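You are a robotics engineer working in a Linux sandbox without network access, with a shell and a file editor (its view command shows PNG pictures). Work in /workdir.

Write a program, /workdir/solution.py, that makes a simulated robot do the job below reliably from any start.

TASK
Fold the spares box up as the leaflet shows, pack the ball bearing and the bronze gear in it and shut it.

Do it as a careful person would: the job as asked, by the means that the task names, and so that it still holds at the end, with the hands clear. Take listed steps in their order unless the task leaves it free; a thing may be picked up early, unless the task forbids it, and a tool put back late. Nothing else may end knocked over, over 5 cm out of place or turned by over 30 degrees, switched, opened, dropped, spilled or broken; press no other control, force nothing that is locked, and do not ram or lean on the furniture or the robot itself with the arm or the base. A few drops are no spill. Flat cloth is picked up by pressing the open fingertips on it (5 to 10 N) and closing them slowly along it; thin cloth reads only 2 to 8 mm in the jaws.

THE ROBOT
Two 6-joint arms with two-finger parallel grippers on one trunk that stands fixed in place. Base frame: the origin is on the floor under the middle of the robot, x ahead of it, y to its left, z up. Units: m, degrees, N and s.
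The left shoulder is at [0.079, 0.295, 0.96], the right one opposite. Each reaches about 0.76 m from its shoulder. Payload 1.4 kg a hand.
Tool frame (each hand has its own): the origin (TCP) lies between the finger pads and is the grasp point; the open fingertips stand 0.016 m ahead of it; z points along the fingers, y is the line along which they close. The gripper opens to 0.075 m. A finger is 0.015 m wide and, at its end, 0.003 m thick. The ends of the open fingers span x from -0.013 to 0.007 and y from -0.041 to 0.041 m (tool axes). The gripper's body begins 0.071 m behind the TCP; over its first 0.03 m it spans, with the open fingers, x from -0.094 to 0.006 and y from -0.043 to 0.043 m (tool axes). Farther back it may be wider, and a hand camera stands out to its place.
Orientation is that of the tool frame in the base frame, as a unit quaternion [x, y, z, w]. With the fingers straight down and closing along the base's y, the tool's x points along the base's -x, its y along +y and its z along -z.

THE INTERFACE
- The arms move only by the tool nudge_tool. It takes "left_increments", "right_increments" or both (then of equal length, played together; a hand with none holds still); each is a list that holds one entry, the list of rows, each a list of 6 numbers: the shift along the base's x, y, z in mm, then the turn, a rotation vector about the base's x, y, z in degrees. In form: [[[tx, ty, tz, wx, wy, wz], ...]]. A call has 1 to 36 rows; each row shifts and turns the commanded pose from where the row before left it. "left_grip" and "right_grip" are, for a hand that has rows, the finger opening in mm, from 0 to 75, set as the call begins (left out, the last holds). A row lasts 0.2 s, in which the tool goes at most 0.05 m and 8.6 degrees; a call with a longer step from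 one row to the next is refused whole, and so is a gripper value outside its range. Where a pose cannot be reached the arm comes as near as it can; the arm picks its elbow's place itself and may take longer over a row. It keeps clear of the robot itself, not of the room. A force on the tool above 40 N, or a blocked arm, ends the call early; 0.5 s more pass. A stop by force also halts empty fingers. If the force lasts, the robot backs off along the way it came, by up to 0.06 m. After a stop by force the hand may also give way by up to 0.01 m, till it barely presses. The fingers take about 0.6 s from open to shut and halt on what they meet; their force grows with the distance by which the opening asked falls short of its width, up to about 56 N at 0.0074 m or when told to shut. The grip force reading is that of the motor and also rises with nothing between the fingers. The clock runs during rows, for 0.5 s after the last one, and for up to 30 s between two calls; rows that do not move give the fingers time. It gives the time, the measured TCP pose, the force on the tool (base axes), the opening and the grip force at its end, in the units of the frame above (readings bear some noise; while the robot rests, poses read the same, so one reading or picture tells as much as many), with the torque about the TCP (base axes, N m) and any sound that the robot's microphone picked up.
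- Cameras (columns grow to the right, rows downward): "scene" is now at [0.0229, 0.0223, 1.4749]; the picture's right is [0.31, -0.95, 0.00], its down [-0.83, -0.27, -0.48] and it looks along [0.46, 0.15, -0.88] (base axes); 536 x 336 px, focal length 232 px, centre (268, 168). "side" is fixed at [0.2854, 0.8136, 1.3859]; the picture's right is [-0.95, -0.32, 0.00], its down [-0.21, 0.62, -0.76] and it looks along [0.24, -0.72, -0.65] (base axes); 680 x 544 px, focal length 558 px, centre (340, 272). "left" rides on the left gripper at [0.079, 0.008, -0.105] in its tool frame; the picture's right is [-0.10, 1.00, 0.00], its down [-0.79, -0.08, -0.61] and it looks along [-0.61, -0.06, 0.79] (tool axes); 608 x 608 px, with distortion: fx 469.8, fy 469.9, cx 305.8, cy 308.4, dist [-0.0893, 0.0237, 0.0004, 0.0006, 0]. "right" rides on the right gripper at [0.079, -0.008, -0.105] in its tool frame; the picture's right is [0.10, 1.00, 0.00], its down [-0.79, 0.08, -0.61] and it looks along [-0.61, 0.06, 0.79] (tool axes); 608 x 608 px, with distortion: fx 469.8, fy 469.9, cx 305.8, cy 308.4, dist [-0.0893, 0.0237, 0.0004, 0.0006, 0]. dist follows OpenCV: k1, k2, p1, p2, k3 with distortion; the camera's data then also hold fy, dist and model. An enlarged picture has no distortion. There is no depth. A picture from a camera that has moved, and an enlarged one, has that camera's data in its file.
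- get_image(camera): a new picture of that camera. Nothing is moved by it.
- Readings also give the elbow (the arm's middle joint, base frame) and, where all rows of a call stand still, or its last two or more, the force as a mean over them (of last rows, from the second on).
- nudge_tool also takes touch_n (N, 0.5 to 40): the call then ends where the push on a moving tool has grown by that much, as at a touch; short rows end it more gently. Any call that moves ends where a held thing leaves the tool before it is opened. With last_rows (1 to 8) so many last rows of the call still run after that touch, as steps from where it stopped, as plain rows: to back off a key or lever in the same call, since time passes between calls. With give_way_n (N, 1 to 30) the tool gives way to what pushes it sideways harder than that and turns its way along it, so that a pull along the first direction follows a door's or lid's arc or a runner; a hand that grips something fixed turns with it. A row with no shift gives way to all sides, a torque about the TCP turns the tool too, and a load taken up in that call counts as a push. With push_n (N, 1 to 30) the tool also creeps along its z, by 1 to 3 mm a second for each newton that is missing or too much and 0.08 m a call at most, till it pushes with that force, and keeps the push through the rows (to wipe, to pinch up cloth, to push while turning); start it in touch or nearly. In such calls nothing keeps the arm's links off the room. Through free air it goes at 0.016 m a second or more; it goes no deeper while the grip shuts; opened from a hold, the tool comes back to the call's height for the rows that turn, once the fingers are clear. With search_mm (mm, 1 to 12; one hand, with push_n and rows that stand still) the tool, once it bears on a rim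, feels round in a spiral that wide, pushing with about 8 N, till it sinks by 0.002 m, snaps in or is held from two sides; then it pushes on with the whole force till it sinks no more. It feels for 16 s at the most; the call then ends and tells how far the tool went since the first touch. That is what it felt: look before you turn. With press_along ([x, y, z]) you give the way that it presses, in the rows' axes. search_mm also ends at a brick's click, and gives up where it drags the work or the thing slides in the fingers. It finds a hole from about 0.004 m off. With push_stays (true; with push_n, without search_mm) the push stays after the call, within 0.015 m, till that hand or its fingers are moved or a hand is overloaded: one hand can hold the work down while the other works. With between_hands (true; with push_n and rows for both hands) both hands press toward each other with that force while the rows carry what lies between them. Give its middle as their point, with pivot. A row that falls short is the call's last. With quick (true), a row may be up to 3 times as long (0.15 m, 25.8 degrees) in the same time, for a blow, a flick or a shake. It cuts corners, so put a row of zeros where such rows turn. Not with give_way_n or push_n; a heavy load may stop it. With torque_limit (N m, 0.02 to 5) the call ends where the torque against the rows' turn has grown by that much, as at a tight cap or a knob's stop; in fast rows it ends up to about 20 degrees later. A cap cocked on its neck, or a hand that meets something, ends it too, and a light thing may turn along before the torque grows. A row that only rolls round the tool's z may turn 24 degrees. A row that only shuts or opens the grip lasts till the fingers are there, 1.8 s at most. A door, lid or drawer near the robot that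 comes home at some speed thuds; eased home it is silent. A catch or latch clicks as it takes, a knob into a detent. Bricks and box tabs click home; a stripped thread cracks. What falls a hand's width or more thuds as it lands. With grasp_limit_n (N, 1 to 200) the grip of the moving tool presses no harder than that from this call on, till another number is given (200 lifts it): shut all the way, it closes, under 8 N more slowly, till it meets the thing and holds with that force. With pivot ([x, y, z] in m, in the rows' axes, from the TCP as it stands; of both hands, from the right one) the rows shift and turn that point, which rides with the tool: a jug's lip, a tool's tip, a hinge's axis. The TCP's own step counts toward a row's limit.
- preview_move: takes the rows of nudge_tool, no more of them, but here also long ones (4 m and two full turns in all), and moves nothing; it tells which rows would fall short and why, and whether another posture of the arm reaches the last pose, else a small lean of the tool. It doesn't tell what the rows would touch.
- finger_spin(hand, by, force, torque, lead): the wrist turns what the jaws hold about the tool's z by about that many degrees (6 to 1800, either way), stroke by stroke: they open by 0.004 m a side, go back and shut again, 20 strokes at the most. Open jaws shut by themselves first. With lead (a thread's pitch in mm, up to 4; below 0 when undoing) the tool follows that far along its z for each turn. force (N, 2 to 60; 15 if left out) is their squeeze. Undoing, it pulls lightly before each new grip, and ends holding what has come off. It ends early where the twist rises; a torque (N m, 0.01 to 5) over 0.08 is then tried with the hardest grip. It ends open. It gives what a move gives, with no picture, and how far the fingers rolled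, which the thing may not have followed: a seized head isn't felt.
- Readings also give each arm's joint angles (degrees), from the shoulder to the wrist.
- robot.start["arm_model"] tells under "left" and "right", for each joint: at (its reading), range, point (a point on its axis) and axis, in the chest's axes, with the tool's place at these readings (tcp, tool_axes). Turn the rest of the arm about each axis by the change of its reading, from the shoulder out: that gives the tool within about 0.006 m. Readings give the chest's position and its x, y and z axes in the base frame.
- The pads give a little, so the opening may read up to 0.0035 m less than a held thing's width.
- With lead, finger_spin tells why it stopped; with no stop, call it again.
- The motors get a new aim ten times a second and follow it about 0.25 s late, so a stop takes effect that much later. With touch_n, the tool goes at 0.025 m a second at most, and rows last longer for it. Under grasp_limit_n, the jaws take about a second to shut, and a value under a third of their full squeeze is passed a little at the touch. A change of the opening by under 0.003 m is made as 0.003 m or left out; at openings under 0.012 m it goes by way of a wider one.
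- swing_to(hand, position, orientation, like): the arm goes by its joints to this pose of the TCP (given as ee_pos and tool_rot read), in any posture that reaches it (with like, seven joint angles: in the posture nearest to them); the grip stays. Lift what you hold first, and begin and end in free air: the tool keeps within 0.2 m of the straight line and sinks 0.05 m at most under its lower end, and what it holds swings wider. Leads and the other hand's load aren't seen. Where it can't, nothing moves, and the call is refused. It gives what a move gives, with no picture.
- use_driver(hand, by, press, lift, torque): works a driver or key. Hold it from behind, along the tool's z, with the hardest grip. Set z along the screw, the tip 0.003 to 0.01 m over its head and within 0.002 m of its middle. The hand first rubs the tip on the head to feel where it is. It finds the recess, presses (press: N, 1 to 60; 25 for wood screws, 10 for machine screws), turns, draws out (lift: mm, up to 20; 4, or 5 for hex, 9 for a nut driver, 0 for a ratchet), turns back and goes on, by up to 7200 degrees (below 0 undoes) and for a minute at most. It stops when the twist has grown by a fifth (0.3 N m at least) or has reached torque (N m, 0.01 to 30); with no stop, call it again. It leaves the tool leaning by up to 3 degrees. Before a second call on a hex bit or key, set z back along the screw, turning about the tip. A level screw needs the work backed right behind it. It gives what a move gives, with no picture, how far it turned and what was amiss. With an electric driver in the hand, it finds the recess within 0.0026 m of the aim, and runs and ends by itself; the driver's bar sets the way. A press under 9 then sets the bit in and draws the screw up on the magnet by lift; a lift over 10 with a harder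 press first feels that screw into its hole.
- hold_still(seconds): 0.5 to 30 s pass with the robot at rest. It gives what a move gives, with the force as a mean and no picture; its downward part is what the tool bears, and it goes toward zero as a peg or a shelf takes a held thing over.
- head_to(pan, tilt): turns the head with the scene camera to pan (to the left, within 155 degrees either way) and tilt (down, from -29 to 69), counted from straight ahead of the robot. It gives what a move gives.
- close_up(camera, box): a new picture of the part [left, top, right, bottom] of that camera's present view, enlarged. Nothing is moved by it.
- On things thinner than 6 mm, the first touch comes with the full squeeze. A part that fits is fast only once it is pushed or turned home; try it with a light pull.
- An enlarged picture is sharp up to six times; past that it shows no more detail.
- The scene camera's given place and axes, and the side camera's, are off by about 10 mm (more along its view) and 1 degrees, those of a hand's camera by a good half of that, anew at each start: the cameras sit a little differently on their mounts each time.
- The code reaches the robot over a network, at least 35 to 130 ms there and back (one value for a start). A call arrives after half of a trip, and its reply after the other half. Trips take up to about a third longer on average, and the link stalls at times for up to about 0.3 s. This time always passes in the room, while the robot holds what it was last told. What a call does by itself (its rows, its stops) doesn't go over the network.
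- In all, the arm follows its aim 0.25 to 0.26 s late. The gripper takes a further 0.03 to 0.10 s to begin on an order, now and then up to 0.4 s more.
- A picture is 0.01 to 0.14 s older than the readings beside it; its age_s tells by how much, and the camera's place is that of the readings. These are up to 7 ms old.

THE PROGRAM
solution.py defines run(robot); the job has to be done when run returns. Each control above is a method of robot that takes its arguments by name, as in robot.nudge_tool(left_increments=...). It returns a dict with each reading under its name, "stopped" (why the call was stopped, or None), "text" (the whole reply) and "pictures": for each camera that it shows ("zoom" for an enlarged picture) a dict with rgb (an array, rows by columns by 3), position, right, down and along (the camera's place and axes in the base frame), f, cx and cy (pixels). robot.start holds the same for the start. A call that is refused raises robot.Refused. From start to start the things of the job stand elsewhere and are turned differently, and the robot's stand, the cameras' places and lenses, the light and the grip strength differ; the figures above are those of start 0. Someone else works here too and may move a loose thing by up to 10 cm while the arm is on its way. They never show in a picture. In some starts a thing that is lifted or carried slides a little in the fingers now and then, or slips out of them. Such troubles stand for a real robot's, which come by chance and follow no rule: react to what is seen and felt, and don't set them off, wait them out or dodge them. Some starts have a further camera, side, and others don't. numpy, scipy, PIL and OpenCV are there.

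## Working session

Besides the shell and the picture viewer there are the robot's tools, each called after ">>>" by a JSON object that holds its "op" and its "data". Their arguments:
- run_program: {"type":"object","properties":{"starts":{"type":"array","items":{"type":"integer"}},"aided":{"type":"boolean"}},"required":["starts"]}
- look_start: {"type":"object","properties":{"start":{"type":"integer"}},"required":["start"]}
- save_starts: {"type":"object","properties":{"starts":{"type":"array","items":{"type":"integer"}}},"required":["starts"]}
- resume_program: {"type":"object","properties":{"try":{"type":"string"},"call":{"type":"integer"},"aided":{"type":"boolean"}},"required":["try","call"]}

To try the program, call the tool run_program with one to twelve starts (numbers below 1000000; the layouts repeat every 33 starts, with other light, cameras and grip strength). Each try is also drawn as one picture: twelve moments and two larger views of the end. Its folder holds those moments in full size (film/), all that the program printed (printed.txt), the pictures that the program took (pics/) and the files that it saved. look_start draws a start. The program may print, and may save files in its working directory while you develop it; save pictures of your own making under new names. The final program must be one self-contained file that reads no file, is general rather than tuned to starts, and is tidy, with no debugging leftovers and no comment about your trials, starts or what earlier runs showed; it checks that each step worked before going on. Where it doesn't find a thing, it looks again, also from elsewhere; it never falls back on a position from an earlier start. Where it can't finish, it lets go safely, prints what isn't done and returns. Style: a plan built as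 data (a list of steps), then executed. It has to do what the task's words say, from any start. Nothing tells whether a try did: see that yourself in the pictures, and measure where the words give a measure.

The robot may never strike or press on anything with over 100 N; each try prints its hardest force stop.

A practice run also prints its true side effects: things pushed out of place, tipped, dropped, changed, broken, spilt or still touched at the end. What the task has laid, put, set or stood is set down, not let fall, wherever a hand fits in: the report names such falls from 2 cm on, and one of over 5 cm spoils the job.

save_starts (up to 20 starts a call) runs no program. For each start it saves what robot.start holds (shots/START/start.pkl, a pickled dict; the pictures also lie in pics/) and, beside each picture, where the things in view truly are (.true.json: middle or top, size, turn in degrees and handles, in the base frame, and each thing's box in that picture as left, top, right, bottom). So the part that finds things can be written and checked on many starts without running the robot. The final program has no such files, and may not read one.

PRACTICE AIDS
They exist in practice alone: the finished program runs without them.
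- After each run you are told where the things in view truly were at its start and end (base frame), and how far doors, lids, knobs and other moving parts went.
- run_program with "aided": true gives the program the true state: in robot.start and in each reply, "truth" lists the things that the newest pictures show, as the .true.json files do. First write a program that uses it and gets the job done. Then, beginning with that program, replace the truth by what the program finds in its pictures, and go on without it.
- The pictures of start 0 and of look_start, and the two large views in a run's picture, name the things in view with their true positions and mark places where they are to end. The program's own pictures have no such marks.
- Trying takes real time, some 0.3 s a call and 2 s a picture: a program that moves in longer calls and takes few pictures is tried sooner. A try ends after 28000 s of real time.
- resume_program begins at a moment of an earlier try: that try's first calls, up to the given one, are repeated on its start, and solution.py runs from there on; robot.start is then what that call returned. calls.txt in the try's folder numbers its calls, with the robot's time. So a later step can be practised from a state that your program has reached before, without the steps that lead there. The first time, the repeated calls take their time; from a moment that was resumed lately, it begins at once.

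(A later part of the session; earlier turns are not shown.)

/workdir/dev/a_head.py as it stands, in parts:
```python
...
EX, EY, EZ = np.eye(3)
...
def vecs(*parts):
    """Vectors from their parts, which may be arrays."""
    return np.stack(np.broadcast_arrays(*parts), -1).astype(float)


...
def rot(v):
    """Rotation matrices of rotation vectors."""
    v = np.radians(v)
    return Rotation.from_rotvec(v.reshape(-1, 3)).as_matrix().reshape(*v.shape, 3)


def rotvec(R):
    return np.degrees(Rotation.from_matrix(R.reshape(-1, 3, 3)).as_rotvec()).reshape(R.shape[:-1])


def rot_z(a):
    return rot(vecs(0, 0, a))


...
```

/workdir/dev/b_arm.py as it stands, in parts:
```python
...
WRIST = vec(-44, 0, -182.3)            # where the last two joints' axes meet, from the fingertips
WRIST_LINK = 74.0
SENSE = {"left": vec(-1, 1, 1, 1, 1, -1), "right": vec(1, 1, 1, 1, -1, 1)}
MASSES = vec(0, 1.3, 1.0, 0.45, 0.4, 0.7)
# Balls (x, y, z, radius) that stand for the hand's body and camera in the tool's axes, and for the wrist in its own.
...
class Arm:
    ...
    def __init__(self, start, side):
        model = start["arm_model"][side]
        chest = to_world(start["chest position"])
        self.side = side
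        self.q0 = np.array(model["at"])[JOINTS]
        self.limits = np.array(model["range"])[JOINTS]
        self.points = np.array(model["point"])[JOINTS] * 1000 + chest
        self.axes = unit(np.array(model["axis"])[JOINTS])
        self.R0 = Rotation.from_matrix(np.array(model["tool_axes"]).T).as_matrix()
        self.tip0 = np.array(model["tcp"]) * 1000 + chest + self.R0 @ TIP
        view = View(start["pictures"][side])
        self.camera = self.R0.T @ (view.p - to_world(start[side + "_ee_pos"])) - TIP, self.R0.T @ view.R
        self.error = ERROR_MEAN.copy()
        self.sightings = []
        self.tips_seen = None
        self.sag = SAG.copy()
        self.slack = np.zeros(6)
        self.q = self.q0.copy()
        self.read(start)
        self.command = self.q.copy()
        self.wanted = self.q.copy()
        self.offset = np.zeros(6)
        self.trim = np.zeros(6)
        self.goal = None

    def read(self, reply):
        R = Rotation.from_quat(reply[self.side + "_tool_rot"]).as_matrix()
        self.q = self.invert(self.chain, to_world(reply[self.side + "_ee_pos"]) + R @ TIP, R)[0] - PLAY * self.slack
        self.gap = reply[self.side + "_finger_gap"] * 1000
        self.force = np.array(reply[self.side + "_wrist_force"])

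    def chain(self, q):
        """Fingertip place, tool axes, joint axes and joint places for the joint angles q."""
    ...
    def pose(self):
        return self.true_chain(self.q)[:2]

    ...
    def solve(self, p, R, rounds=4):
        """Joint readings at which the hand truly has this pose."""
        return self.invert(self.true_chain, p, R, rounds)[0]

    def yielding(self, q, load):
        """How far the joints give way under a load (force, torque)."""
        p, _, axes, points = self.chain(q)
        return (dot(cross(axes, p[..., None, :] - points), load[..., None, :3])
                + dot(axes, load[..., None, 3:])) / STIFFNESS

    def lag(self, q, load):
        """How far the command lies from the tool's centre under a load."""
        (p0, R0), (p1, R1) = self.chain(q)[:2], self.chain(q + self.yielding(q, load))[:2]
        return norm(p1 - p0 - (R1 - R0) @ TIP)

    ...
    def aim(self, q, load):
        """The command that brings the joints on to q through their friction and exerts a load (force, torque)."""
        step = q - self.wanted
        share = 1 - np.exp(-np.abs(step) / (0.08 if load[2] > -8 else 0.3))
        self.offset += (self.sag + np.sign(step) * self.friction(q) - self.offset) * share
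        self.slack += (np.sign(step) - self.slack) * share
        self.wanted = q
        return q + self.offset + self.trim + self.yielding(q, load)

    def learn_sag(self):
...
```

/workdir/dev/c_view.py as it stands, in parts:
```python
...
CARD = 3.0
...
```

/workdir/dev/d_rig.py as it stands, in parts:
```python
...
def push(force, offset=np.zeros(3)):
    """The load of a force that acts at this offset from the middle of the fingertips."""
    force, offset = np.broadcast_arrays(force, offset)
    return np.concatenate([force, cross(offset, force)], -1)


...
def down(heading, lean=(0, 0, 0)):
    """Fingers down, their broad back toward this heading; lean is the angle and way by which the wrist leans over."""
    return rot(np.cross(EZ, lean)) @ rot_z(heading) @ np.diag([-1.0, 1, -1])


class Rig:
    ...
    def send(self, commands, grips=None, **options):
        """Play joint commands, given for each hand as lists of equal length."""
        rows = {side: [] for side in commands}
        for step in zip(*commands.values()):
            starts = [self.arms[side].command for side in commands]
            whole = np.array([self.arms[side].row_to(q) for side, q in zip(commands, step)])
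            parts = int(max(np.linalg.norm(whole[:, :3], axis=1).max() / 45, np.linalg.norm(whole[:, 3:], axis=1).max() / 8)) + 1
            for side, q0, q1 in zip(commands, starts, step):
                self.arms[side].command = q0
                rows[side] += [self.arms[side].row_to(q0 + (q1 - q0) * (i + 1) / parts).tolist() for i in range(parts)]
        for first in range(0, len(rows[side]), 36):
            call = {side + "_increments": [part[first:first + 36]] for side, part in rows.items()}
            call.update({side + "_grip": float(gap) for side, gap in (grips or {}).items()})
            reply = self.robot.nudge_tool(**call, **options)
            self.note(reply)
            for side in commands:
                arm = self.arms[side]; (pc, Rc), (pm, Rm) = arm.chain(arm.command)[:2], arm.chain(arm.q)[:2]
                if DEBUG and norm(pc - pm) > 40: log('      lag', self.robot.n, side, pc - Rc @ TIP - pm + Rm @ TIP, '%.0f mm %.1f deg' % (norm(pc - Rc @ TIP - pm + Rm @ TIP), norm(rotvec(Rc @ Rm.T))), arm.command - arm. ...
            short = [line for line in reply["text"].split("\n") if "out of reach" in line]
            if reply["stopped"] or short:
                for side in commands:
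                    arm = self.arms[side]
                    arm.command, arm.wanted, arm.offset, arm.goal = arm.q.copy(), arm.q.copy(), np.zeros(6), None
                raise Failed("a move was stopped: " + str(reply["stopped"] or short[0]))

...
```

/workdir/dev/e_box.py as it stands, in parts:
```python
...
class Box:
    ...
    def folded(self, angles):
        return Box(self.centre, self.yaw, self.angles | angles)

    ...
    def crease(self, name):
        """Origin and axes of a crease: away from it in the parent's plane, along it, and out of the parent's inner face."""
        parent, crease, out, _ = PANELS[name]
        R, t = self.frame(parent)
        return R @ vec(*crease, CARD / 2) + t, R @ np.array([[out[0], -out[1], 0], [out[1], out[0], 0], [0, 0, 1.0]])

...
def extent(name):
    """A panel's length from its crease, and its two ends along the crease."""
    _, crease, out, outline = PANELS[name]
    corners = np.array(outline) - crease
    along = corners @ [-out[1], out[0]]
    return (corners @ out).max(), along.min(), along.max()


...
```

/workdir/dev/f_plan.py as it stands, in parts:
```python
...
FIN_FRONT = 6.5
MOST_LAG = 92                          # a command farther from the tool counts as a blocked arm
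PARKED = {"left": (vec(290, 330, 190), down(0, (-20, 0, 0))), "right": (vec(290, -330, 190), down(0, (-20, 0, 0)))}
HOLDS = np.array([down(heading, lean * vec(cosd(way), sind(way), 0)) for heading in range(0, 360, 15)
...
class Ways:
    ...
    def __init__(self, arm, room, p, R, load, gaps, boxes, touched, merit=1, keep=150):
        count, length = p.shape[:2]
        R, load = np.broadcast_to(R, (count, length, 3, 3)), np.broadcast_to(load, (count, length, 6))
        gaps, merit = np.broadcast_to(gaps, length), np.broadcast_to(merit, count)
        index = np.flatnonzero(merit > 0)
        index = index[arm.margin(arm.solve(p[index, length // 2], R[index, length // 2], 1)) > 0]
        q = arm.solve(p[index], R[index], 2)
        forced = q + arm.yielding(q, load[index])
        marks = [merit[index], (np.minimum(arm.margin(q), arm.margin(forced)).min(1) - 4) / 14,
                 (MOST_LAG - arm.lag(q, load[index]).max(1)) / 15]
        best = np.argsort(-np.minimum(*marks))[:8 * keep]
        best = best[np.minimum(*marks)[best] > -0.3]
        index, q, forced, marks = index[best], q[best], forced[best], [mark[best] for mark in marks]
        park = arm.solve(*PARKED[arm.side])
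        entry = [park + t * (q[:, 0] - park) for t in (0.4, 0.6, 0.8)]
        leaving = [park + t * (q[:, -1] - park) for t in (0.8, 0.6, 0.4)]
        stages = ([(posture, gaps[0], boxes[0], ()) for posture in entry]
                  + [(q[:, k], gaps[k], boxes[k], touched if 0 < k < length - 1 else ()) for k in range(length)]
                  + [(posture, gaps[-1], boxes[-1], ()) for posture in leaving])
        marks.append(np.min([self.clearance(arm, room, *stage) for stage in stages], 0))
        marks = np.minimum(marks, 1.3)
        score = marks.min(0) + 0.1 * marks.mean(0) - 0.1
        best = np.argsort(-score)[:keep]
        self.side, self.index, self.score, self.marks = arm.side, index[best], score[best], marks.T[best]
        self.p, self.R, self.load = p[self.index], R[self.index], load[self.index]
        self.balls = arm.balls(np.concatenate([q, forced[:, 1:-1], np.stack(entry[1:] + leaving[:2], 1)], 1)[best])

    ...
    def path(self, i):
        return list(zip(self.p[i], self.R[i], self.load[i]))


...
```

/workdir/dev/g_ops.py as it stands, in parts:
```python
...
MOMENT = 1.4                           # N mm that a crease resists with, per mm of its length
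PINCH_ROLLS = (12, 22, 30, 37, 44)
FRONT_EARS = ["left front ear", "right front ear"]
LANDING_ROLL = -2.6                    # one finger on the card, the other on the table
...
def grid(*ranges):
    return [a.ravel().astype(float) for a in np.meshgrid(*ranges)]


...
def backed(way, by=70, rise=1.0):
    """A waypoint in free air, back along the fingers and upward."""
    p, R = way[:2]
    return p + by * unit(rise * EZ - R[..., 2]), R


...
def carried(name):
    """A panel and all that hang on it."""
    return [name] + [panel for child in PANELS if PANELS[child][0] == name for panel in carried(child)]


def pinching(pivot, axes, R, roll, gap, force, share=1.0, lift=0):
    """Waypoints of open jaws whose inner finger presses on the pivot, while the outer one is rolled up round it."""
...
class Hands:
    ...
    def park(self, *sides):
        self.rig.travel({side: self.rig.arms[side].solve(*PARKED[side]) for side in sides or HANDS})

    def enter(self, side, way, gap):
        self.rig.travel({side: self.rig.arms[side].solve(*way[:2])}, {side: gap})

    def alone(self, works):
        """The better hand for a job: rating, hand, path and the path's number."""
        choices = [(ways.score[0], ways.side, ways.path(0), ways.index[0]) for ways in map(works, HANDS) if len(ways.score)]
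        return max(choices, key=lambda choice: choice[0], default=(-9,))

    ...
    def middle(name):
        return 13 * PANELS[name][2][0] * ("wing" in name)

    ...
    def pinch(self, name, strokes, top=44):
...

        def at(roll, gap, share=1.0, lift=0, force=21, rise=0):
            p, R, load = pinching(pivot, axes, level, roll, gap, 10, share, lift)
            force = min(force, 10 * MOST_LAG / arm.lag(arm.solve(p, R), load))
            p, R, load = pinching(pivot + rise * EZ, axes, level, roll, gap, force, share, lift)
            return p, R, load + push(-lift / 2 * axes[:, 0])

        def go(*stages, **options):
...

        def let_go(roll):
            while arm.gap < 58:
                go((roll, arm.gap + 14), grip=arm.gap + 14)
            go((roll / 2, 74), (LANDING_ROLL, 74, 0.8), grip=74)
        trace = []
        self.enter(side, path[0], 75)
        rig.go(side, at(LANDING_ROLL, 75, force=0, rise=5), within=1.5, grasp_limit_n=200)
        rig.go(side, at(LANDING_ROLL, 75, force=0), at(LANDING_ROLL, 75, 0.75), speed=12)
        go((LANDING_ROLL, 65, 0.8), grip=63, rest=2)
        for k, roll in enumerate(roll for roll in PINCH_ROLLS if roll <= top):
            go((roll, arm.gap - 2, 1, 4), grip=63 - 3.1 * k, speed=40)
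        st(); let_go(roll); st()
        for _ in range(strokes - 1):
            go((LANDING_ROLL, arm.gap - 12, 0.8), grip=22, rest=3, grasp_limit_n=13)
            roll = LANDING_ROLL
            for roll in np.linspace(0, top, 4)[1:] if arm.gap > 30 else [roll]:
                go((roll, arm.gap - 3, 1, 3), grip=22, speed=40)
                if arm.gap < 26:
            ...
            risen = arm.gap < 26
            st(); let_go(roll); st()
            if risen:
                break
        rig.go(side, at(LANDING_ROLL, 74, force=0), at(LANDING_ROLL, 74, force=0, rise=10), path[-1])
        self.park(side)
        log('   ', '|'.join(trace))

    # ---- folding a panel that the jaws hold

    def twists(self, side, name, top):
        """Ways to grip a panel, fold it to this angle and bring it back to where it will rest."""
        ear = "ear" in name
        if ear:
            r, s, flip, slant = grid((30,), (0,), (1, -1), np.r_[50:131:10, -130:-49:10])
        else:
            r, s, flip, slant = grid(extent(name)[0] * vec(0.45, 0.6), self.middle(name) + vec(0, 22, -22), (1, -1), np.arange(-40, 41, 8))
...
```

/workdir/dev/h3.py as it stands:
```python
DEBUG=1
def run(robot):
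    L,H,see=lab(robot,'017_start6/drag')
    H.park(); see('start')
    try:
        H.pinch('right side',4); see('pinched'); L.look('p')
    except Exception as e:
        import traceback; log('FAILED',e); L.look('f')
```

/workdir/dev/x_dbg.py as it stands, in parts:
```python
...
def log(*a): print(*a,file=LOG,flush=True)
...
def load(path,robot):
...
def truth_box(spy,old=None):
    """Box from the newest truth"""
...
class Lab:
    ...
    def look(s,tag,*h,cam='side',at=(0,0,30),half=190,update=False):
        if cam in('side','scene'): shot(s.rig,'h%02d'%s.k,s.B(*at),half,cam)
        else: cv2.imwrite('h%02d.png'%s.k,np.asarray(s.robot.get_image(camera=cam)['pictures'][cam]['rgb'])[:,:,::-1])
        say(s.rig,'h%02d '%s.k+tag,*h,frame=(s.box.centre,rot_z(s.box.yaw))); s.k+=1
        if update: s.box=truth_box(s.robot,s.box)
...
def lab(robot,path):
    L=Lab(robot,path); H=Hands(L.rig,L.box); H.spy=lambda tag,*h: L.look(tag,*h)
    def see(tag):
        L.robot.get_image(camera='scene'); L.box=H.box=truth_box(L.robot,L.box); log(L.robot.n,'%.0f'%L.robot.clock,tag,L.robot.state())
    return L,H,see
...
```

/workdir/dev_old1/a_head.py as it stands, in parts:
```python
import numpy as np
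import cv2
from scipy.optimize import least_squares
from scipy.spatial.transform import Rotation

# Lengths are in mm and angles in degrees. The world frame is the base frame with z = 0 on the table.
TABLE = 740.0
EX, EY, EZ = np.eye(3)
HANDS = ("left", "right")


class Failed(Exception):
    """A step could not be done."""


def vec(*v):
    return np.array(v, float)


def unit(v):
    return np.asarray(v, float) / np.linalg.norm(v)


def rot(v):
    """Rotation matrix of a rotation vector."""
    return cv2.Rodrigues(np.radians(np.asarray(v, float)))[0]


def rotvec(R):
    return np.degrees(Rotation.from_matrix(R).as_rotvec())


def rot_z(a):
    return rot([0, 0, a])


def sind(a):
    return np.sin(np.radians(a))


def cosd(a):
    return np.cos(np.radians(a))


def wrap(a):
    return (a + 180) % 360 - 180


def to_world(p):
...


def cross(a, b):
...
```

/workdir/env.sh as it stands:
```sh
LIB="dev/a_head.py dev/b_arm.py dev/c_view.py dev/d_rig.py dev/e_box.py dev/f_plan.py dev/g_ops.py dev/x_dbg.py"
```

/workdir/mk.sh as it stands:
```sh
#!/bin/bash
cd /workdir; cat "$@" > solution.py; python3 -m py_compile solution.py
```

>>> {"op": "resume_program", "data": {"try": "017_start6", "call": 62, "aided": true}}

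```text
start 6: the program ran to its end; ended at 122 s after 11 calls; force stops 1, the hardest at 40 N; side effects: spares box is still touched; picture: runs/039_start6/film.png
truly, at the start (base frame, m): spares box middle [0.448, 0.044, 0.741], turned -16.0 degrees; ball bearing middle [0.58, -0.178, 0.749], turned -97.0 degrees; spares box inside top [0.449, 0.046, 0.743], turned -16.0 degrees; bronze gear middle [0.361, -0.182, 0.748], turned 30.0 degrees; spares box left side middle [0.353, 0.072, 0.741], turned to 0.0 degrees (shut 90.0, open 0.0); spares box left back ear middle [0.382, 0.167, 0.741], turned to 0.0 degrees (shut 90.0, open 0.0); spares box inner wall middle [0.406, -0.101, 0.741], turned to 0.0 degrees (shut 90.0, open 0.0); spares box left front ear middle [0.325, -0.026, 0.741], turned to -0.0 degrees (shut 90.0, open 0.0); spares box wall top middle [0.413, -0.076, 0.741], turned to -0.0 degrees (shut 90.0, open 0.0); spares box front wall middle [0.42, -0.051, 0.741], turned to -0.0 degrees (shut 90.0, open 0.0); spares box back wall middle [0.477, 0.139, 0.741], turned to -0.0 degrees (shut 90.0, open 0.0); spares box left lid wing middle [0.419, 0.257, 0.741], turned to 0.0 degrees (shut 90.0, open 0.0); spares box right front ear middle [0.515, -0.082, 0.741], turned to -0.0 degrees (shut 90.0, open 0.0); spares box lid middle [0.503, 0.229, 0.741], turned to 0.0 degrees (shut 90.0, open 0.0); spares box right side middle [0.544, 0.016, 0.741], turned to 0.0 degrees (shut 90.0, open 0.0); spares box right back ear middle [0.571, 0.111, 0.741], turned to 0.0 degrees (shut 90.0, open 0.0)
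truly, at the end (base frame, m): spares box middle [0.412, 0.122, 0.741], turned -19.0 degrees; ball bearing middle [0.58, -0.178, 0.749], turned -97.0 degrees; spares box inside top [0.412, 0.124, 0.743], turned -19.0 degrees; bronze gear middle [0.361, -0.182, 0.748], turned 30.0 degrees; spares box right side middle [0.506, 0.09, 0.742], turned to 0.8 degrees (shut 90.0, open 0.0); spares box right back ear middle [0.537, 0.184, 0.742], turned to 0.3 degrees (shut 90.0, open 0.0); spares box right front ear middle [0.473, -0.006, 0.742], turned to 0.0 degrees (shut 90.0, open 0.0); spares box back wall middle [0.444, 0.216, 0.742], turned to 0.2 degrees (shut 90.0, open 0.0); spares box front wall middle [0.38, 0.028, 0.742], turned to 0.4 degrees (shut 90.0, open 0.0); spares box wall top middle [0.372, 0.003, 0.742], turned to 0.0 degrees (shut 90.0, open 0.0); spares box inner wall middle [0.364, -0.021, 0.742], turned to -0.0 degrees (shut 90.0, open 0.0); spares box left side middle [0.318, 0.154, 0.742], turned to 0.1 degrees (shut 90.0, open 0.0); spares box right lid wing middle [0.559, 0.279, 0.742], turned to 0.0 degrees (shut 90.0, open 0.0); spares box lid middle [0.474, 0.305, 0.742], turned to -0.2 degrees (shut 90.0, open 0.0); spares box left back ear middle [0.35, 0.247, 0.742], turned to 0.3 degrees (shut 90.0, open 0.0); spares box left front ear middle [0.285, 0.057, 0.742], turned to 0.0 degrees (shut 90.0, open 0.0)
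truly, parts that move: spares box left side turns from 90 (shut) to 0 (open) degrees: 0 at the start, 0 to 0.2 on the way, 0.1 at the end; spares box left back ear turns from 90 (shut) to 0 (open) degrees: 0 at the start, 0 to 0.3 on the way, 0.3 at the end; spares box inner wall turns from 90 (shut) to 0 (open) degrees: 0 at the start, 0 to 0 on the way, -0 at the end; spares box left front ear turns from 90 (shut) to 0 (open) degrees: -0 at the start, -0 to -0 on the way, 0 at the end; spares box wall top turns from 90 (shut) to 0 (open) degrees: -0 at the start, -0 to -0 on the way, 0 at the end; spares box front wall turns from 90 (shut) to 0 (open) degrees: -0 at the start, -0 to 0.4 on the way, 0.4 at the end; spares box back wall turns from 90 (shut) to 0 (open) degrees: -0 at the start, -0 to 0.2 on the way, 0.2 at the end; spares box left lid wing turns from 90 (shut) to 0 (open) degrees: 0 at the start, 0 to 0 on the way, 0 at the end
```

```bash
cd /workdir; ./L
```

```text
/workdir/runs/039_start6
64 107 start box [409, 123, 1] -19.0
pinch right side left 1.18 hd  71 lean  0 az-180
      lag 71 left [-26.8  29.  -79.6] 89 mm 8.5 deg [-0.5  8.5  2.8 -4.1  4.5  1.1] [-4.5  2.6 24.4] 12
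   ## STOPPED stopped in row 1 (left hand): the force on the tool passed its limit at 40 N (the readings are from after the stop); the commanded pose is now the measured one
      lag 72 left [-17.9  25.7 -53.7] 62 mm 6.5 deg [-0.3  3.5  5.9 -5.4  5.1  1.1] [0.5 0.6 0.4] 6
FAILED a move was stopped: stopped in row 1 (left hand): the force on the tool passed its limit at 40 N (the readings are from after the stop); the commanded pose is now the measured one
 73 122.2 h00 f box [412, 122, 1] -19.0 RS 1
```

```bash
cd /workdir; . ./env.sh; python3 - <<'E'
s=open('dev/g_ops.py').read()
s=s.replace("""            p, R, load = pinching(pivot, axes, level, roll, gap, 10, share, lift)
            force = min(force, 10 * MOST_LAG / arm.lag(arm.solve(p, R), load))
""","")
s=s.replace("""        rig.go(side, at(LANDING_ROLL, 75, force=0), at(LANDING_ROLL, 75, 0.75), speed=12)
        go((LANDING_ROLL, 65, 0.8), grip=63, rest=2)
""","""        rig.go(side, at(LANDING_ROLL, 75, force=0), at(LANDING_ROLL, 75, 0.6, force=8), speed=12)
        go((LANDING_ROLL, 67, 0.7, 0, 8), (LANDING_ROLL, 67, 0.8), grip=66.1)
""")
s=s.replace("force=21, rise=0","force=19, rise=0")
open('dev/g_ops.py','w').write(s)
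s=open('dev/b_arm.py').read()
s=s.replace("""        return q + self.offset + self.trim + self.yielding(q, load)
""","""        ahead = self.offset + self.trim + self.yielding(q, load)
        return q + ahead * min(1, MOST_LAG / (self.lag(q, ahead) + 1))
""")
s=s.replace('''    def lag(self, q, load):
        """How far the command lies from the tool's centre under a load."""
        (p0, R0), (p1, R1) = self.chain(q)[:2], self.chain(q + self.yielding(q, load))[:2]
''','''    def lag(self, q, ahead):
        """How far from the tool's centre a command lies that is so far ahead of the joints."""
        (p0, R0), (p1, R1) = self.chain(q)[:2], self.chain(q + ahead)[:2]
''')
s=s.replace("WRIST_LINK = 74.0\n","WRIST_LINK = 74.0\nMOST_LAG = 95                          # a command much farther from the tool counts as a blocked arm\n")
open('dev/b_arm.py','w').write(s)
s=open('dev/f_plan.py').read()
s=s.replace("MOST_LAG = 92                          # a command farther from the tool counts as a blocked arm\n","")
s=s.replace("arm.lag(q, load[index])","arm.lag(q, forced - q)")
open('dev/f_plan.py','w').write(s)
E
./mk.sh $LIB dev/h3.py
```

```text
(no output)
```

>>> {"op": "resume_program", "data": {"try": "017_start6", "call": 62, "aided": true}}

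```text
start 6: the program ran to its end; ended at 151 s after 43 calls; force stops 0; side effects: none; picture: runs/040_start6/film.png
truly, at the start (base frame, m): spares box middle [0.448, 0.044, 0.741], turned -16.0 degrees; ball bearing middle [0.58, -0.178, 0.749], turned -97.0 degrees; spares box inside top [0.449, 0.046, 0.743], turned -16.0 degrees; bronze gear middle [0.361, -0.182, 0.748], turned 30.0 degrees; spares box left side middle [0.353, 0.072, 0.741], turned to 0.0 degrees (shut 90.0, open 0.0); spares box left back ear middle [0.382, 0.167, 0.741], turned to 0.0 degrees (shut 90.0, open 0.0); spares box inner wall middle [0.406, -0.101, 0.741], turned to 0.0 degrees (shut 90.0, open 0.0); spares box left front ear middle [0.325, -0.026, 0.741], turned to -0.0 degrees (shut 90.0, open 0.0); spares box wall top middle [0.413, -0.076, 0.741], turned to -0.0 degrees (shut 90.0, open 0.0); spares box front wall middle [0.42, -0.051, 0.741], turned to -0.0 degrees (shut 90.0, open 0.0); spares box back wall middle [0.477, 0.139, 0.741], turned to -0.0 degrees (shut 90.0, open 0.0); spares box left lid wing middle [0.419, 0.257, 0.741], turned to 0.0 degrees (shut 90.0, open 0.0); spares box right front ear middle [0.515, -0.082, 0.741], turned to -0.0 degrees (shut 90.0, open 0.0); spares box lid middle [0.503, 0.229, 0.741], turned to 0.0 degrees (shut 90.0, open 0.0); spares box right side middle [0.544, 0.016, 0.741], turned to 0.0 degrees (shut 90.0, open 0.0); spares box right back ear middle [0.571, 0.111, 0.741], turned to 0.0 degrees (shut 90.0, open 0.0)
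truly, at the end (base frame, m): spares box middle [0.412, 0.125, 0.741], turned -18.0 degrees; ball bearing middle [0.58, -0.178, 0.749], turned -97.0 degrees; spares box inside top [0.412, 0.126, 0.743], turned -18.0 degrees; bronze gear middle [0.361, -0.182, 0.748], turned 30.0 degrees; spares box left back ear middle [0.349, 0.25, 0.742], turned to 0.3 degrees (shut 90.0, open 0.0); spares box left lid wing middle [0.389, 0.339, 0.742], turned to 0.0 degrees (shut 90.0, open 0.0); spares box left side middle [0.317, 0.156, 0.742], turned to 0.2 degrees (shut 90.0, open 0.0); spares box lid middle [0.473, 0.308, 0.742], turned to -0.1 degrees (shut 90.0, open 0.0); spares box back wall middle [0.443, 0.219, 0.742], turned to 0.1 degrees (shut 90.0, open 0.0); spares box lid flap middle [0.501, 0.393, 0.742], turned to 0.0 degrees (shut 90.0, open 0.0); priming bung middle [0.33, 0.605, 0.756], turned -90.0 degrees; spares box left front ear middle [0.285, 0.059, 0.742], turned to 0.1 degrees (shut 90.0, open 0.0); spares box right lid wing middle [0.558, 0.282, 0.742], turned to 0.1 degrees (shut 90.0, open 0.0); spares box right back ear middle [0.536, 0.187, 0.744], turned to 0.2 degrees (shut 90.0, open 0.0); spares box inner wall middle [0.364, -0.018, 0.742], turned to -0.0 degrees (shut 90.0, open 0.0); spares box front wall middle [0.38, 0.03, 0.742], turned to 0.2 degrees (shut 90.0, open 0.0)
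truly, parts that move: spares box left side turns from 90 (shut) to 0 (open) degrees: 0 at the start, 0 to 0.2 on the way, 0.2 at the end; spares box left back ear turns from 90 (shut) to 0 (open) degrees: 0 at the start, 0 to 0.3 on the way, 0.3 at the end; spares box inner wall turns from 90 (shut) to 0 (open) degrees: 0 at the start, 0 to 0 on the way, -0 at the end; spares box left front ear turns from 90 (shut) to 0 (open) degrees: -0 at the start, -0 to 0.1 on the way, 0.1 at the end; spares box wall top turns from 90 (shut) to 0 (open) degrees: -0 at the start, -0 to -0 on the way, -0 at the end; spares box front wall turns from 90 (shut) to 0 (open) degrees: -0 at the start, -0 to 0.2 on the way, 0.2 at the end; spares box back wall turns from 90 (shut) to 0 (open) degrees: -0 at the start, -0 to 0.1 on the way, 0.1 at the end; spares box left lid wing turns from 90 (shut) to 0 (open) degrees: 0 at the start, 0 to 0 on the way, 0 at the end
```

```bash
cd /workdir; ./L
```

```text
/workdir/runs/040_start6
64 107 start box [409, 123, 1] -19.0
pinch right side left 1.18 hd  71 lean  0 az-180
      lag 67 left [-14.3  15.2 -42.2] 47 mm 4.9 deg [-0.4  4.5  1.4 -1.5  2.1  0.8] [-2.9  0.8 11.5] 9
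      lag 68 left [-12.7  20.4 -46.4] 52 mm 5.7 deg [-0.3  4.3  2.6 -3.   4.1  0.9] [ 2.5 -1.4 15.8] 7
['-3:g66 S0', 'th0 a22'] [ 0.   0.1 -1.5] [0.  1.4 0.2]
      lag 70 left [-44.2  34.7 -48.6] 74 mm 12.1 deg [ 0.1  4.1  3.7  2.9  5.5 -0.7] [ 1.8 -0.7 15.8] 6
['12:g62 S0', 'th1 a25'] [-0.  -1.  -0.7] [ -0.2 -11.6   0. ]
      lag 72 left [-63.1  39.6 -51.6] 91 mm 16.0 deg [ 0.2  3.7  3.7  7.5  5.  -1.5] [ 2.7 -1.3 14.2] 5
['22:g58 S0', 'th1 a27'] [-0.  -1.9 -0.8] [ -0.5 -21.7  -0.1]
      lag 74 left [-68.4  38.1 -52.9] 94 mm 16.8 deg [ 0.3  2.8  3.9  9.3  4.  -1.8] [ 3.7 -1.  11.2] 5
['30:g57 S0', 'th1 a28'] [ 0.  -1.8 -0.2] [ -0.6 -30.   -0.1]
      lag 76 left [-66.7  34.8 -54.9] 93 mm 16.6 deg [ 0.4  2.6  3.6  9.7  3.4 -1.9] [ 2.7  0.1 10.4] 4
['37:g52 S0', 'th1 a27'] [ 0.  -1.1  0.8] [ -0.5 -36.4  -0.1]
      lag 78 left [-64.2  31.8 -64.4] 96 mm 16.6 deg [ 0.4  4.1  3.1  8.9  2.6 -1.9] [ 1.4  0.7 11.4] 5
['44:g51 S0', 'th1 a26'] [-0.  -1.3  2.4] [ -0.5 -43.5  -0.1]
      lag 81 left [-63.3  33.7 -61.9] 95 mm 18.4 deg [ 0.3  3.   1.9 12.8  3.2 -2.3] [-0.7  1.2 12.7] 4
['44:g64 S0', 'th1 a26'] [ 0.  -1.   1.9] [ -0.5 -44.1   0. ]
      lag 83 left [-25.1  22.  -65.1] 73 mm 7.2 deg [-0.2  6.8  2.6 -3.   3.4 -0.1] [-1.4  1.9 19.7] 11
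['-3:g74 S0', 'th1 a22'] [-0.   0.1 -1.9] [-1.   2.1  0.3]
      lag 86 left [-19.   19.6 -49.1] 56 mm 5.7 deg [-0.2  4.4  3.2 -2.9  3.3 -0.1] [ 3.5 -0.2 17.8] 7
['-3:g65 S12', 'th1 a21'] [ 0.   0.1 -1.7] [-0.9  1.8  0.2]
      lag 88 left [-49.1  35.4 -48.3] 77 mm 13.3 deg [ 0.3  4.   3.4  4.5  5.7 -0.8] [ 2.7 -0.8 15.1] 6
['15:g53 S0', 'th7 a19'] [-0.  -0.1 -0.8] [ -0.7 -14.5  -0.2]
      lag 90 left [-60.   33.  -46.8] 83 mm 14.7 deg [ 0.5  2.9  3.3  7.8  3.8 -1.4] [ 2.7 -0.5 10.5] 6
['29:g24 S0', 'th7 a20'] [-0.   1.   0.4] [ -0.1 -27.3  -0.3]
      lag 93 left [-66.8  36.5 -52.5] 92 mm 16.4 deg [ 0.5  3.2  3.6  8.9  4.1 -1.2] [ 3.3 -0.9 12. ] 4
['29:g38 S0', 'th7 a21'] [ 0.   1.1 -0.1] [ -0.  -29.1  -0.3]
      lag 95 left [-65.8  36.6 -56. ] 94 mm 17.4 deg [ 0.3  4.1  2.3 10.4  4.  -1.5] [ 1.9 -0.9 10.3] 4
['29:g51 S0', 'th7 a20'] [0.  1.2 0.3] [  0.1 -29.4  -0.1]
      lag 97 left [-62.5  35.  -60.5] 94 mm 16.7 deg [ 0.2  5.   2.   9.   3.5 -1.6] [-1.1  0.7 15.1] 4
['29:g64 S0', 'th7 a20'] [0.  1.  0.2] [  0.1 -29.3  -0. ]
      lag 99 left [-26.8  20.7 -67.4] 75 mm 7.8 deg [-0.1  7.6  1.3 -1.8  3.1 -0.1] [-1.1  1.2 19.7] 9
['-3:g74 S0', 'th7 a15'] [-0.   1.4 -2.3] [-0.6  1.5  0.2]
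    -3:g66 S0|th0 a22|12:g62 S0|th1 a25|22:g58 S0|th1 a27|30:g57 S0|th1 a28|37:g52 S0|th1 a27|44:g51 S0|th1 a26|th1 a26|44:g64 S0|th1 a26|-3:g74 S0|th1 a22|th1 a22|-3:g65 S12|th1 a21|15:g53 S0|th7 a19|29:g24 S0|th7 a20|th7 a20|29:g38 S0|th7 a21|29:g51 S0|th7 a
104 151 pinched box [412, 125, 1] -18.0 RS 7?
105 151.2 h00 p box [412, 125, 1] -18.0 RS 7?
```

```bash
cd /workdir; . ./env.sh; python3 - <<'E'
s=open('dev/g_ops.py').read()
a=s.index("        def at(roll, gap, share=1.0")
b=s.index("    # ---- folding a panel that the jaws hold")
s=s[:a]+'''        def at(roll, gap, share=1.0, lift=0, force=19, rise=0):
            p, R, load = pinching(pivot + rise * EZ, axes, level, roll, gap, force, share, lift)
            return p, R, load + push(-lift / 2 * axes[:, 0])

        def go(*stages, **options):
            nonlocal pivot
            rig.go(side, *[at(*stage) for stage in stages], **options)
            p, R = arm.pose()
            finger = p - R[:, 1] * np.sign(R[:, 1] @ axes[:, 0]) * arm.gap / 2
            pivot = pivot + axes[:, 0] * ((finger - pivot) @ axes[:, 0])
            trace.append('%.0f:g%.1f S%.0f' % (stages[-1][0], arm.gap, arm.squeeze))
            if DEBUG: st(); log(trace[-2:], axes.T @ (finger - pivot), rotvec(axes.T @ R @ level.T @ axes), arm.force)

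        def st():
            rig.robot.get_image(camera=side); b = truth_box(rig.robot, self.box); p, R = arm.pose(); y = R[:, 1] * np.sign(R[:, 1] @ axes[:, 0])
            trace.append('th%.0f a%.0f' % (b.angles[name] + b.angles['wall top'] * (name == 'inner wall'), (b.crease(name)[0] - p + y * arm.gap / 2) @ axes[:, 0]))

        def tighten(roll, share, lift, least, steps):
            """Shut the jaws in the smallest steps, till they squeeze."""
            for _ in range(steps):
                if arm.squeeze < least:
                    go((roll, arm.gap - 2, share, lift), grip=arm.opening - 3.05)
            return arm.squeeze > 2

        trace = []
        self.enter(side, path[0], 75)
        for stroke in range(strokes):
            pivot = pivots[i]
            rig.go(side, at(LANDING_ROLL, 75, force=0, rise=5), within=1.5)
            rig.go(side, at(LANDING_ROLL, 75, force=0), at(LANDING_ROLL, 75, 0.45), speed=12)
            roll = LANDING_ROLL
            if tighten(roll, 0.45, 0, 3, 12):
                for roll in PINCH_ROLLS[stroke > 0]:
                    go((roll, arm.gap - 0.5, 1, min(roll / 3, 4)), speed=40)
                    if not tighten(roll, 1, min(roll / 3, 4), 8, 3):
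                        break
            st()
            go((roll, min(arm.gap + 12, 75)), grip=min(arm.gap + 12, 75))
            go((roll / 2, 75, 1, 0, 10), (LANDING_ROLL, 75, 0.8, 0, 0), (LANDING_ROLL, 75, 0.8, 0, 0, 6), grip=75)
            st(); log('   ', '|'.join(trace)); trace = []
        rig.go(side, path[-1])
        self.park(side)

'''+s[b:]
s=s.replace("PINCH_ROLLS = (12, 22, 30, 37, 44)","PINCH_ROLLS = (2, 9, 15, 20, 25), (4, 14, 22, 29, 35, 40)")
open('dev/g_ops.py','w').write(s)
s=open('dev/b_arm.py').read()
s=s.replace("""        self.force = np.array""","""        self.squeeze = reply[self.side + "_grip_force"]
        self.force = np.array""")
s=s.replace("""        self.goal = None

    def read""","""        self.goal = None
        self.opening = self.gap

    def read""")
open('dev/b_arm.py','w').write(s)
s=open('dev/d_rig.py').read()
s=s.replace("""        rows = {side: [] for side in commands}
""","""        for side, gap in (grips or {}).items():
            self.arms[side].opening = gap
        rows = {side: [] for side in commands}
""")
s=s.replace("if DEBUG and norm","if DEBUG > 1 and norm")
open('dev/d_rig.py','w').write(s)
E
sed -i "s/H.pinch('right side',4)/H.pinch('right side',3)/" dev/h3.py
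./mk.sh $LIB dev/h3.py
```

```text
(no output)
```

>>> {"op": "resume_program", "data": {"try": "017_start6", "call": 62, "aided": true}}

```text
start 6: the program ran to its end; ended at 176 s after 74 calls; force stops 0; side effects: none; picture: runs/041_start6/film.png
truly, at the start (base frame, m): spares box middle [0.448, 0.044, 0.741], turned -16.0 degrees; ball bearing middle [0.58, -0.178, 0.749], turned -97.0 degrees; spares box inside top [0.449, 0.046, 0.743], turned -16.0 degrees; bronze gear middle [0.361, -0.182, 0.748], turned 30.0 degrees; spares box left side middle [0.353, 0.072, 0.741], turned to 0.0 degrees (shut 90.0, open 0.0); spares box left back ear middle [0.382, 0.167, 0.741], turned to 0.0 degrees (shut 90.0, open 0.0); spares box inner wall middle [0.406, -0.101, 0.741], turned to 0.0 degrees (shut 90.0, open 0.0); spares box left front ear middle [0.325, -0.026, 0.741], turned to -0.0 degrees (shut 90.0, open 0.0); spares box wall top middle [0.413, -0.076, 0.741], turned to -0.0 degrees (shut 90.0, open 0.0); spares box front wall middle [0.42, -0.051, 0.741], turned to -0.0 degrees (shut 90.0, open 0.0); spares box back wall middle [0.477, 0.139, 0.741], turned to -0.0 degrees (shut 90.0, open 0.0); spares box left lid wing middle [0.419, 0.257, 0.741], turned to 0.0 degrees (shut 90.0, open 0.0); spares box right front ear middle [0.515, -0.082, 0.741], turned to -0.0 degrees (shut 90.0, open 0.0); spares box lid middle [0.503, 0.229, 0.741], turned to 0.0 degrees (shut 90.0, open 0.0); spares box right side middle [0.544, 0.016, 0.741], turned to 0.0 degrees (shut 90.0, open 0.0); spares box right back ear middle [0.571, 0.111, 0.741], turned to 0.0 degrees (shut 90.0, open 0.0)
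truly, at the end (base frame, m): spares box middle [0.412, 0.123, 0.741], turned -19.0 degrees; ball bearing middle [0.58, -0.178, 0.749], turned -97.0 degrees; spares box inside top [0.412, 0.125, 0.743], turned -19.0 degrees; bronze gear middle [0.361, -0.182, 0.748], turned 30.0 degrees; spares box left back ear middle [0.35, 0.249, 0.742], turned to 0.3 degrees (shut 90.0, open 0.0); spares box left lid wing middle [0.391, 0.338, 0.742], turned to 0.0 degrees (shut 90.0, open 0.0); spares box left side middle [0.318, 0.155, 0.742], turned to 0.3 degrees (shut 90.0, open 0.0); spares box lid middle [0.474, 0.306, 0.742], turned to -0.1 degrees (shut 90.0, open 0.0); spares box back wall middle [0.444, 0.217, 0.742], turned to 0.1 degrees (shut 90.0, open 0.0); spares box lid flap middle [0.503, 0.391, 0.742], turned to 0.0 degrees (shut 90.0, open 0.0); priming bung middle [0.33, 0.605, 0.756], turned -90.0 degrees; spares box left front ear middle [0.285, 0.059, 0.742], turned to 0.1 degrees (shut 90.0, open 0.0); spares box right lid wing middle [0.56, 0.28, 0.742], turned to 0.1 degrees (shut 90.0, open 0.0); spares box right back ear middle [0.537, 0.185, 0.742], turned to 0.3 degrees (shut 90.0, open 0.0); spares box inner wall middle [0.363, -0.019, 0.742], turned to -0.0 degrees (shut 90.0, open 0.0); spares box front wall middle [0.38, 0.029, 0.742], turned to 0.3 degrees (shut 90.0, open 0.0)
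truly, parts that move: spares box left side turns from 90 (shut) to 0 (open) degrees: 0 at the start, 0 to 0.3 on the way, 0.3 at the end; spares box left back ear turns from 90 (shut) to 0 (open) degrees: 0 at the start, 0 to 0.3 on the way, 0.3 at the end; spares box inner wall turns from 90 (shut) to 0 (open) degrees: 0 at the start, 0 to 0 on the way, -0 at the end; spares box left front ear turns from 90 (shut) to 0 (open) degrees: -0 at the start, -0 to 0.1 on the way, 0.1 at the end; spares box wall top turns from 90 (shut) to 0 (open) degrees: -0 at the start, -0 to -0 on the way, -0 at the end; spares box front wall turns from 90 (shut) to 0 (open) degrees: -0 at the start, -0 to 0.3 on the way, 0.3 at the end; spares box back wall turns from 90 (shut) to 0 (open) degrees: -0 at the start, -0 to 0.1 on the way, 0.1 at the end; spares box left lid wing turns from 90 (shut) to 0 (open) degrees: 0 at the start, 0 to 0 on the way, 0 at the end
```

```bash
cd /workdir; ./L 90 | grep -v '|'
```

```text
/workdir/runs/041_start6
64 107 start box [409, 123, 1] -19.0
pinch right side left 1.18 hd  71 lean  0 az-180
['-3:g71.4 S0', 'th0 a24'] [-0.   0.6 -1.5] [ 0.1  2.5 -0.1] [ 0.1 -1.1 18.4]
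['-3:g68.4 S2', 'th0 a24'] [-0.   0.6 -1.4] [ 0.   2.4 -0.3] [ 1.9 -1.7 16.3]
['-3:g66.9 S9', 'th0 a24'] [-0.   0.4 -1.5] [ 0.1  2.3 -0.3] [ 4.7 -1.6 17. ]
['2:g66.9 S8', 'th7 a24'] [ 0.   1.  -1.2] [ 0.  -2.  -0.2] [ 2.4 -0.7 15.4]
['2:g62.7 S0', 'th1 a20'] [ 0.   0.8 -1.2] [ 0.3 -2.3 -0.3] [ 2.2 -1.1 16.2]
['2:g59.7 S0', 'th1 a21'] [-0.   1.2 -1.3] [ 0.3 -2.1 -0.3] [-1.2  1.1 15.3]
['2:g56.6 S0', 'th1 a21'] [ 0.   1.2 -1.1] [ 0.3 -1.9 -0.2] [ 2.2 -1.4 16.6]
['2:g68.8 S0', 'th1 a20'] [ 0.   1.1 -1.9] [ 0.3 -1.5 -0.3] [-2.5  0.6 20.1]
['-3:g74.5 S0', 'th1 a16'] [ 0.   0.9 11.7] [ 0.   1.9 -0. ] [-0.7  0.6 -0.9]
['-3:g74.5 S0', 'th1 a27'] [ 0.   0.5 -1.1] [ 0.3  2.6 -0.1] [-0.5  1.4 17.3]
['-3:g69.9 S3', 'th1 a25'] [-0.   0.3 -1.6] [ 0.2  2.4 -0.2] [ 2.7  0.3 16.5]
['4:g69.2 S0', 'th1 a25'] [-0.   0.6 -1.2] [ 0.1 -4.  -0. ] [ 3.  -0.4 15.2]
['4:g66.1 S0', 'th1 a25'] [-0.   0.7 -1.1] [ 0.2 -4.3 -0. ] [ 1.9 -0.2 15.1]
['4:g63.1 S0', 'th1 a25'] [-0.   0.6 -0.9] [ 0.2 -4.3 -0. ] [ 2.2  0.  14.9]
['4:g59.7 S0', 'th1 a25'] [ 0.   0.7 -1. ] [ 0.3 -4.3 -0. ] [ 1.9  0.3 16.8]
['4:g71.4 S0', 'th1 a25'] [-0.   0.2 -1.6] [ 0.3 -3.4 -0. ] [-1.7  2.2 19.9]
['-3:g74.5 S0', 'th1 a20'] [ 0.   0.3 11.6] [-0.1  2.   0.3] [-0.5  0.4 -1.6]
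['-3:g74.5 S0', 'th1 a29'] [ 0.  -0.2 -1.3] [ 0.1  2.6 -0.1] [-0.2  1.  18.9]
['-3:g69.9 S3', 'th1 a27'] [-0.  -0.2 -1.5] [ 0.2  2.3 -0.1] [ 3.7 -0.8 16.3]
['-3:g67.3 S9', 'th1 a24'] [ 0.  -0.2 -1.6] [0.1 2.2 0. ] [ 0.  -0.1 16.8]
['4:g66.9 S7', 'th11 a25'] [ 0.   0.3 -1. ] [ 0.1 -4.2 -0.1] [ 3.  -1.6 15.6]
['4:g63.8 S5', 'th10 a22'] [-0.   0.7 -1.1] [ 0.3 -4.3 -0.1] [ 3.1 -0.7 16.5]
['4:g59.7 S0', 'th0 a19'] [ 0.   0.7 -1.2] [ 0.4 -4.5 -0.1] [-1.6  1.5 16.4]
['4:g56.6 S0', 'th0 a19'] [ 0.   0.7 -1.2] [ 0.5 -4.2 -0.1] [-2.1  1.5 18. ]
['4:g68.8 S0', 'th0 a18'] [ 0.   0.8 -1.4] [ 0.5 -3.5  0. ] [-1.5  0.8 20. ]
['-3:g74.5 S0', 'th0 a15'] [0.  0.7 9.4] [0.1 2.3 0.1] [-0.3 -0.6 -1.3]
135 176 pinched box [412, 123, 1] -19.0
136 175.8 h00 p box [412, 123, 1] -19.0
```

```bash
cd /workdir; . ./env.sh; cat > dev/h4.py <<'E'
def probe(self,name,S=10,a0=3,top=55,F=19,share=0.55,steps=(3,10,18,28,40,55)):
    rig=self.rig
    crease="wall top" if name=="inner wall" else name
    length=48.6 if name=="inner wall" else extent(name)[0]
    origin,axes=self.box.crease(crease)
    s,heading,lean=grid((0,) if name=="inner wall" else (0,22,-22),(90,-90),np.arange(-24,25,6))
    level=axes@rot(vecs(lean,0,0))@rot_z(heading)@down(0); pivots=origin+vecs(-a0,s+self.middle(name),CARD/2)@axes.T
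    press=lambda roll: np.interp(roll,(10,25,55),(F,13,8))
    def works(h):
        ways=[pinching(pivots,axes,level,r,length,press(r)) for r in(0,top/2,top)]
        boxes=[self.box.folded({name:t}) for t in(0,0,top/2,top,top/2)]
        return self.ways(h,[backed(ways[0])]+ways+[backed(ways[1],80)],(60,length,length,length,60),boxes,carried(name),merit=1.2-np.abs(lean)/60-np.abs(s)/200,keep=1)
    score,side,path,i=self.alone(works)
    log('probe',name,side,'score %.2f lean %d s %d'%(score,lean[i],s[i]),'S',S,'a0',a0)
    arm,pivot,level=rig.arms[side],pivots[i],level[i]; trace=[]; low=-np.degrees(3/(length+2))
    def at(roll,gap,share=1.0,lift=0,force=None,rise=0):
        return pinching(pivot+rise*EZ,axes,level,roll,gap,press(roll) if force is None else force,share,lift)
    def go(*stages,**o):
        nonlocal pivot
        rig.go(side,*[at(*st) for st in stages],**o)
        p,R=arm.pose(); y=R[:,1]*np.sign(R[:,1]@axes[:,0]); finger=p-y*arm.gap/2
        pivot=pivot+axes[:,0]*((finger-pivot)@axes[:,0])
        rig.robot.get_image(camera='scene'); T0=dict(rig.robot.T); f0=rig.robot.fresh
        if 'spares box '+name not in f0: rig.robot.get_image(camera=side)
        b=truth_box(rig.robot,self.box)
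        trace.append('r%.0f g%.1f S%.0f F%.0f th%.0f%s a%.1f'%(np.degrees(np.arcsin(y[2])),arm.gap,arm.squeeze,arm.force[2],b.angles[name]+b.angles['wall top']*(name=='inner wall'),'' if 'spares box '+name in rig.robot.fresh else '?',(b.crease(crease)[0]-finger)@axes[:,0]))
    g0=length+a0+6
    self.enter(side,path[0],g0)
    rig.go(side,at(low,g0,force=0,rise=5),within=1.5)
    go((low*0.85,g0,0.5,0,0),(low*0.85,g0,share),speed=12)
    go((low,g0-8,share),grip=20,rest=3,grasp_limit_n=S)
    for r in steps:
        go((r,arm.gap,1,min(r/3,4.6)),speed=40)
        if arm.gap<length-16: break
    go((r,arm.gap+15,1,0,5),grip=arm.gap+15)
    go((r/2,65,1,0,0,8),grip=65)
    rig.go(side,path[-1]); self.park(side)
    log('   ',' | '.join(trace))
def run(robot):
    L,H,see=lab(robot,'017_start6/drag')
    H.park(); see('start')
    for name,kw in(('right side',dict(S=10,a0=3)),('left side',dict(S=12,a0=3)),('inner wall',dict(S=10,a0=3)),('left lid wing',dict(S=10,a0=3))):
        try: probe(H,name,**kw); see('')
        except Failed as e: log('FAILED',e); L.look('f'); H.park()
    L.look('end')
E
./mk.sh $LIB dev/h4.py
```

```text
(no output)
```

>>> {"op": "resume_program", "data": {"try": "017_start6", "call": 62, "aided": true}}

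```text
start 6: the program crashed; ended at 139 s after 26 calls; force stops 0; side effects: none; picture: runs/042_start6/film.png
truly, at the start (base frame, m): spares box middle [0.448, 0.044, 0.741], turned -16.0 degrees; ball bearing middle [0.58, -0.178, 0.749], turned -97.0 degrees; spares box inside top [0.449, 0.046, 0.743], turned -16.0 degrees; bronze gear middle [0.361, -0.182, 0.748], turned 30.0 degrees; spares box left side middle [0.353, 0.072, 0.741], turned to 0.0 degrees (shut 90.0, open 0.0); spares box left back ear middle [0.382, 0.167, 0.741], turned to 0.0 degrees (shut 90.0, open 0.0); spares box inner wall middle [0.406, -0.101, 0.741], turned to 0.0 degrees (shut 90.0, open 0.0); spares box left front ear middle [0.325, -0.026, 0.741], turned to -0.0 degrees (shut 90.0, open 0.0); spares box wall top middle [0.413, -0.076, 0.741], turned to -0.0 degrees (shut 90.0, open 0.0); spares box front wall middle [0.42, -0.051, 0.741], turned to -0.0 degrees (shut 90.0, open 0.0); spares box back wall middle [0.477, 0.139, 0.741], turned to -0.0 degrees (shut 90.0, open 0.0); spares box left lid wing middle [0.419, 0.257, 0.741], turned to 0.0 degrees (shut 90.0, open 0.0); spares box right front ear middle [0.515, -0.082, 0.741], turned to -0.0 degrees (shut 90.0, open 0.0); spares box lid middle [0.503, 0.229, 0.741], turned to 0.0 degrees (shut 90.0, open 0.0); spares box right side middle [0.544, 0.016, 0.741], turned to 0.0 degrees (shut 90.0, open 0.0); spares box right back ear middle [0.571, 0.111, 0.741], turned to 0.0 degrees (shut 90.0, open 0.0)
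truly, at the end (base frame, m): spares box middle [0.416, 0.12, 0.741], turned -18.0 degrees; ball bearing middle [0.58, -0.178, 0.749], turned -97.0 degrees; spares box inside top [0.416, 0.122, 0.743], turned -18.0 degrees; bronze gear middle [0.361, -0.182, 0.748], turned 30.0 degrees; spares box left lid wing middle [0.394, 0.335, 0.742], turned to 0.0 degrees (shut 90.0, open 0.0); spares box left back ear middle [0.353, 0.245, 0.742], turned to 0.2 degrees (shut 90.0, open 0.0); spares box left side middle [0.322, 0.152, 0.742], turned to 0.2 degrees (shut 90.0, open 0.0); spares box lid middle [0.477, 0.304, 0.741], turned to -0.0 degrees (shut 90.0, open 0.0); spares box back wall middle [0.447, 0.214, 0.741], turned to 0.0 degrees (shut 90.0, open 0.0); spares box lid flap middle [0.506, 0.388, 0.741], turned to 0.0 degrees (shut 90.0, open 0.0); priming bung middle [0.33, 0.605, 0.756], turned -90.0 degrees; spares box left front ear middle [0.29, 0.055, 0.742], turned to -0.0 degrees (shut 90.0, open 0.0); spares box right lid wing middle [0.563, 0.278, 0.742], turned to 0.0 degrees (shut 90.0, open 0.0); spares box right back ear middle [0.541, 0.183, 0.744], turned to 0.2 degrees (shut 90.0, open 0.0); spares box inner wall middle [0.368, -0.023, 0.742], turned to -0.0 degrees (shut 90.0, open 0.0); black thumb nut middle [0.395, 0.635, 0.747], turned -90.0 degrees
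truly, parts that move: spares box left side turns from 90 (shut) to 0 (open) degrees: 0 at the start, 0 to 0.2 on the way, 0.2 at the end; spares box left back ear turns from 90 (shut) to 0 (open) degrees: 0 at the start, 0 to 0.2 on the way, 0.2 at the end; spares box inner wall turns from 90 (shut) to 0 (open) degrees: 0 at the start, 0 to 0 on the way, -0 at the end; spares box left front ear turns from 90 (shut) to 0 (open) degrees: -0 at the start, -0 to -0 on the way, -0 at the end; spares box wall top turns from 90 (shut) to 0 (open) degrees: -0 at the start, -0 to -0 on the way, -0 at the end; spares box front wall turns from 90 (shut) to 0 (open) degrees: -0 at the start, -0 to 0.2 on the way, 0.1 at the end; spares box back wall turns from 90 (shut) to 0 (open) degrees: -0 at the start, -0 to 0.1 on the way, 0 at the end; spares box left lid wing turns from 90 (shut) to 0 (open) degrees: 0 at the start, 0 to 0 on the way, 0 at the end
Traceback (most recent call last):
  File "solution.py", line 1324, in run
    try: probe(H,name,**kw); see('')
         ~~~~~^^^^^^^^^^^^^
  File "solution.py", line 1294, in probe
    score,side,path,i=self.alone(works)
    ^^^^^^^^^^^^^^^^^
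ValueError: not enough values to unpack (expected 4, got 1)
```

```bash
cd /workdir; cat $(ls -d runs/* | tail -1)/log.txt
```

```text
64 107 start box [409, 123, 1] -19.0
probe right side left score 1.20 lean 0 s 0 S 10 a0 3
    r-3 g53.6 S0 F15 th0 a5.8 | r-3 g48.6 S13 F15 th1 a5.1 | r3 g48.3 S10 F16 th7 a5.7 | r10 g47.9 S9 F16 th15 a6.7 | r18 g47.5 S6 F13 th24 a7.2 | r27 g20.1 S0 F6 th6 a5.8 | r28 g35.0 S0 F8 th6 a5.2 | r14 g65.0 S0 F0 th6 a7.2
88 139  box [416, 120, 1] -18.0 RS 6?
```

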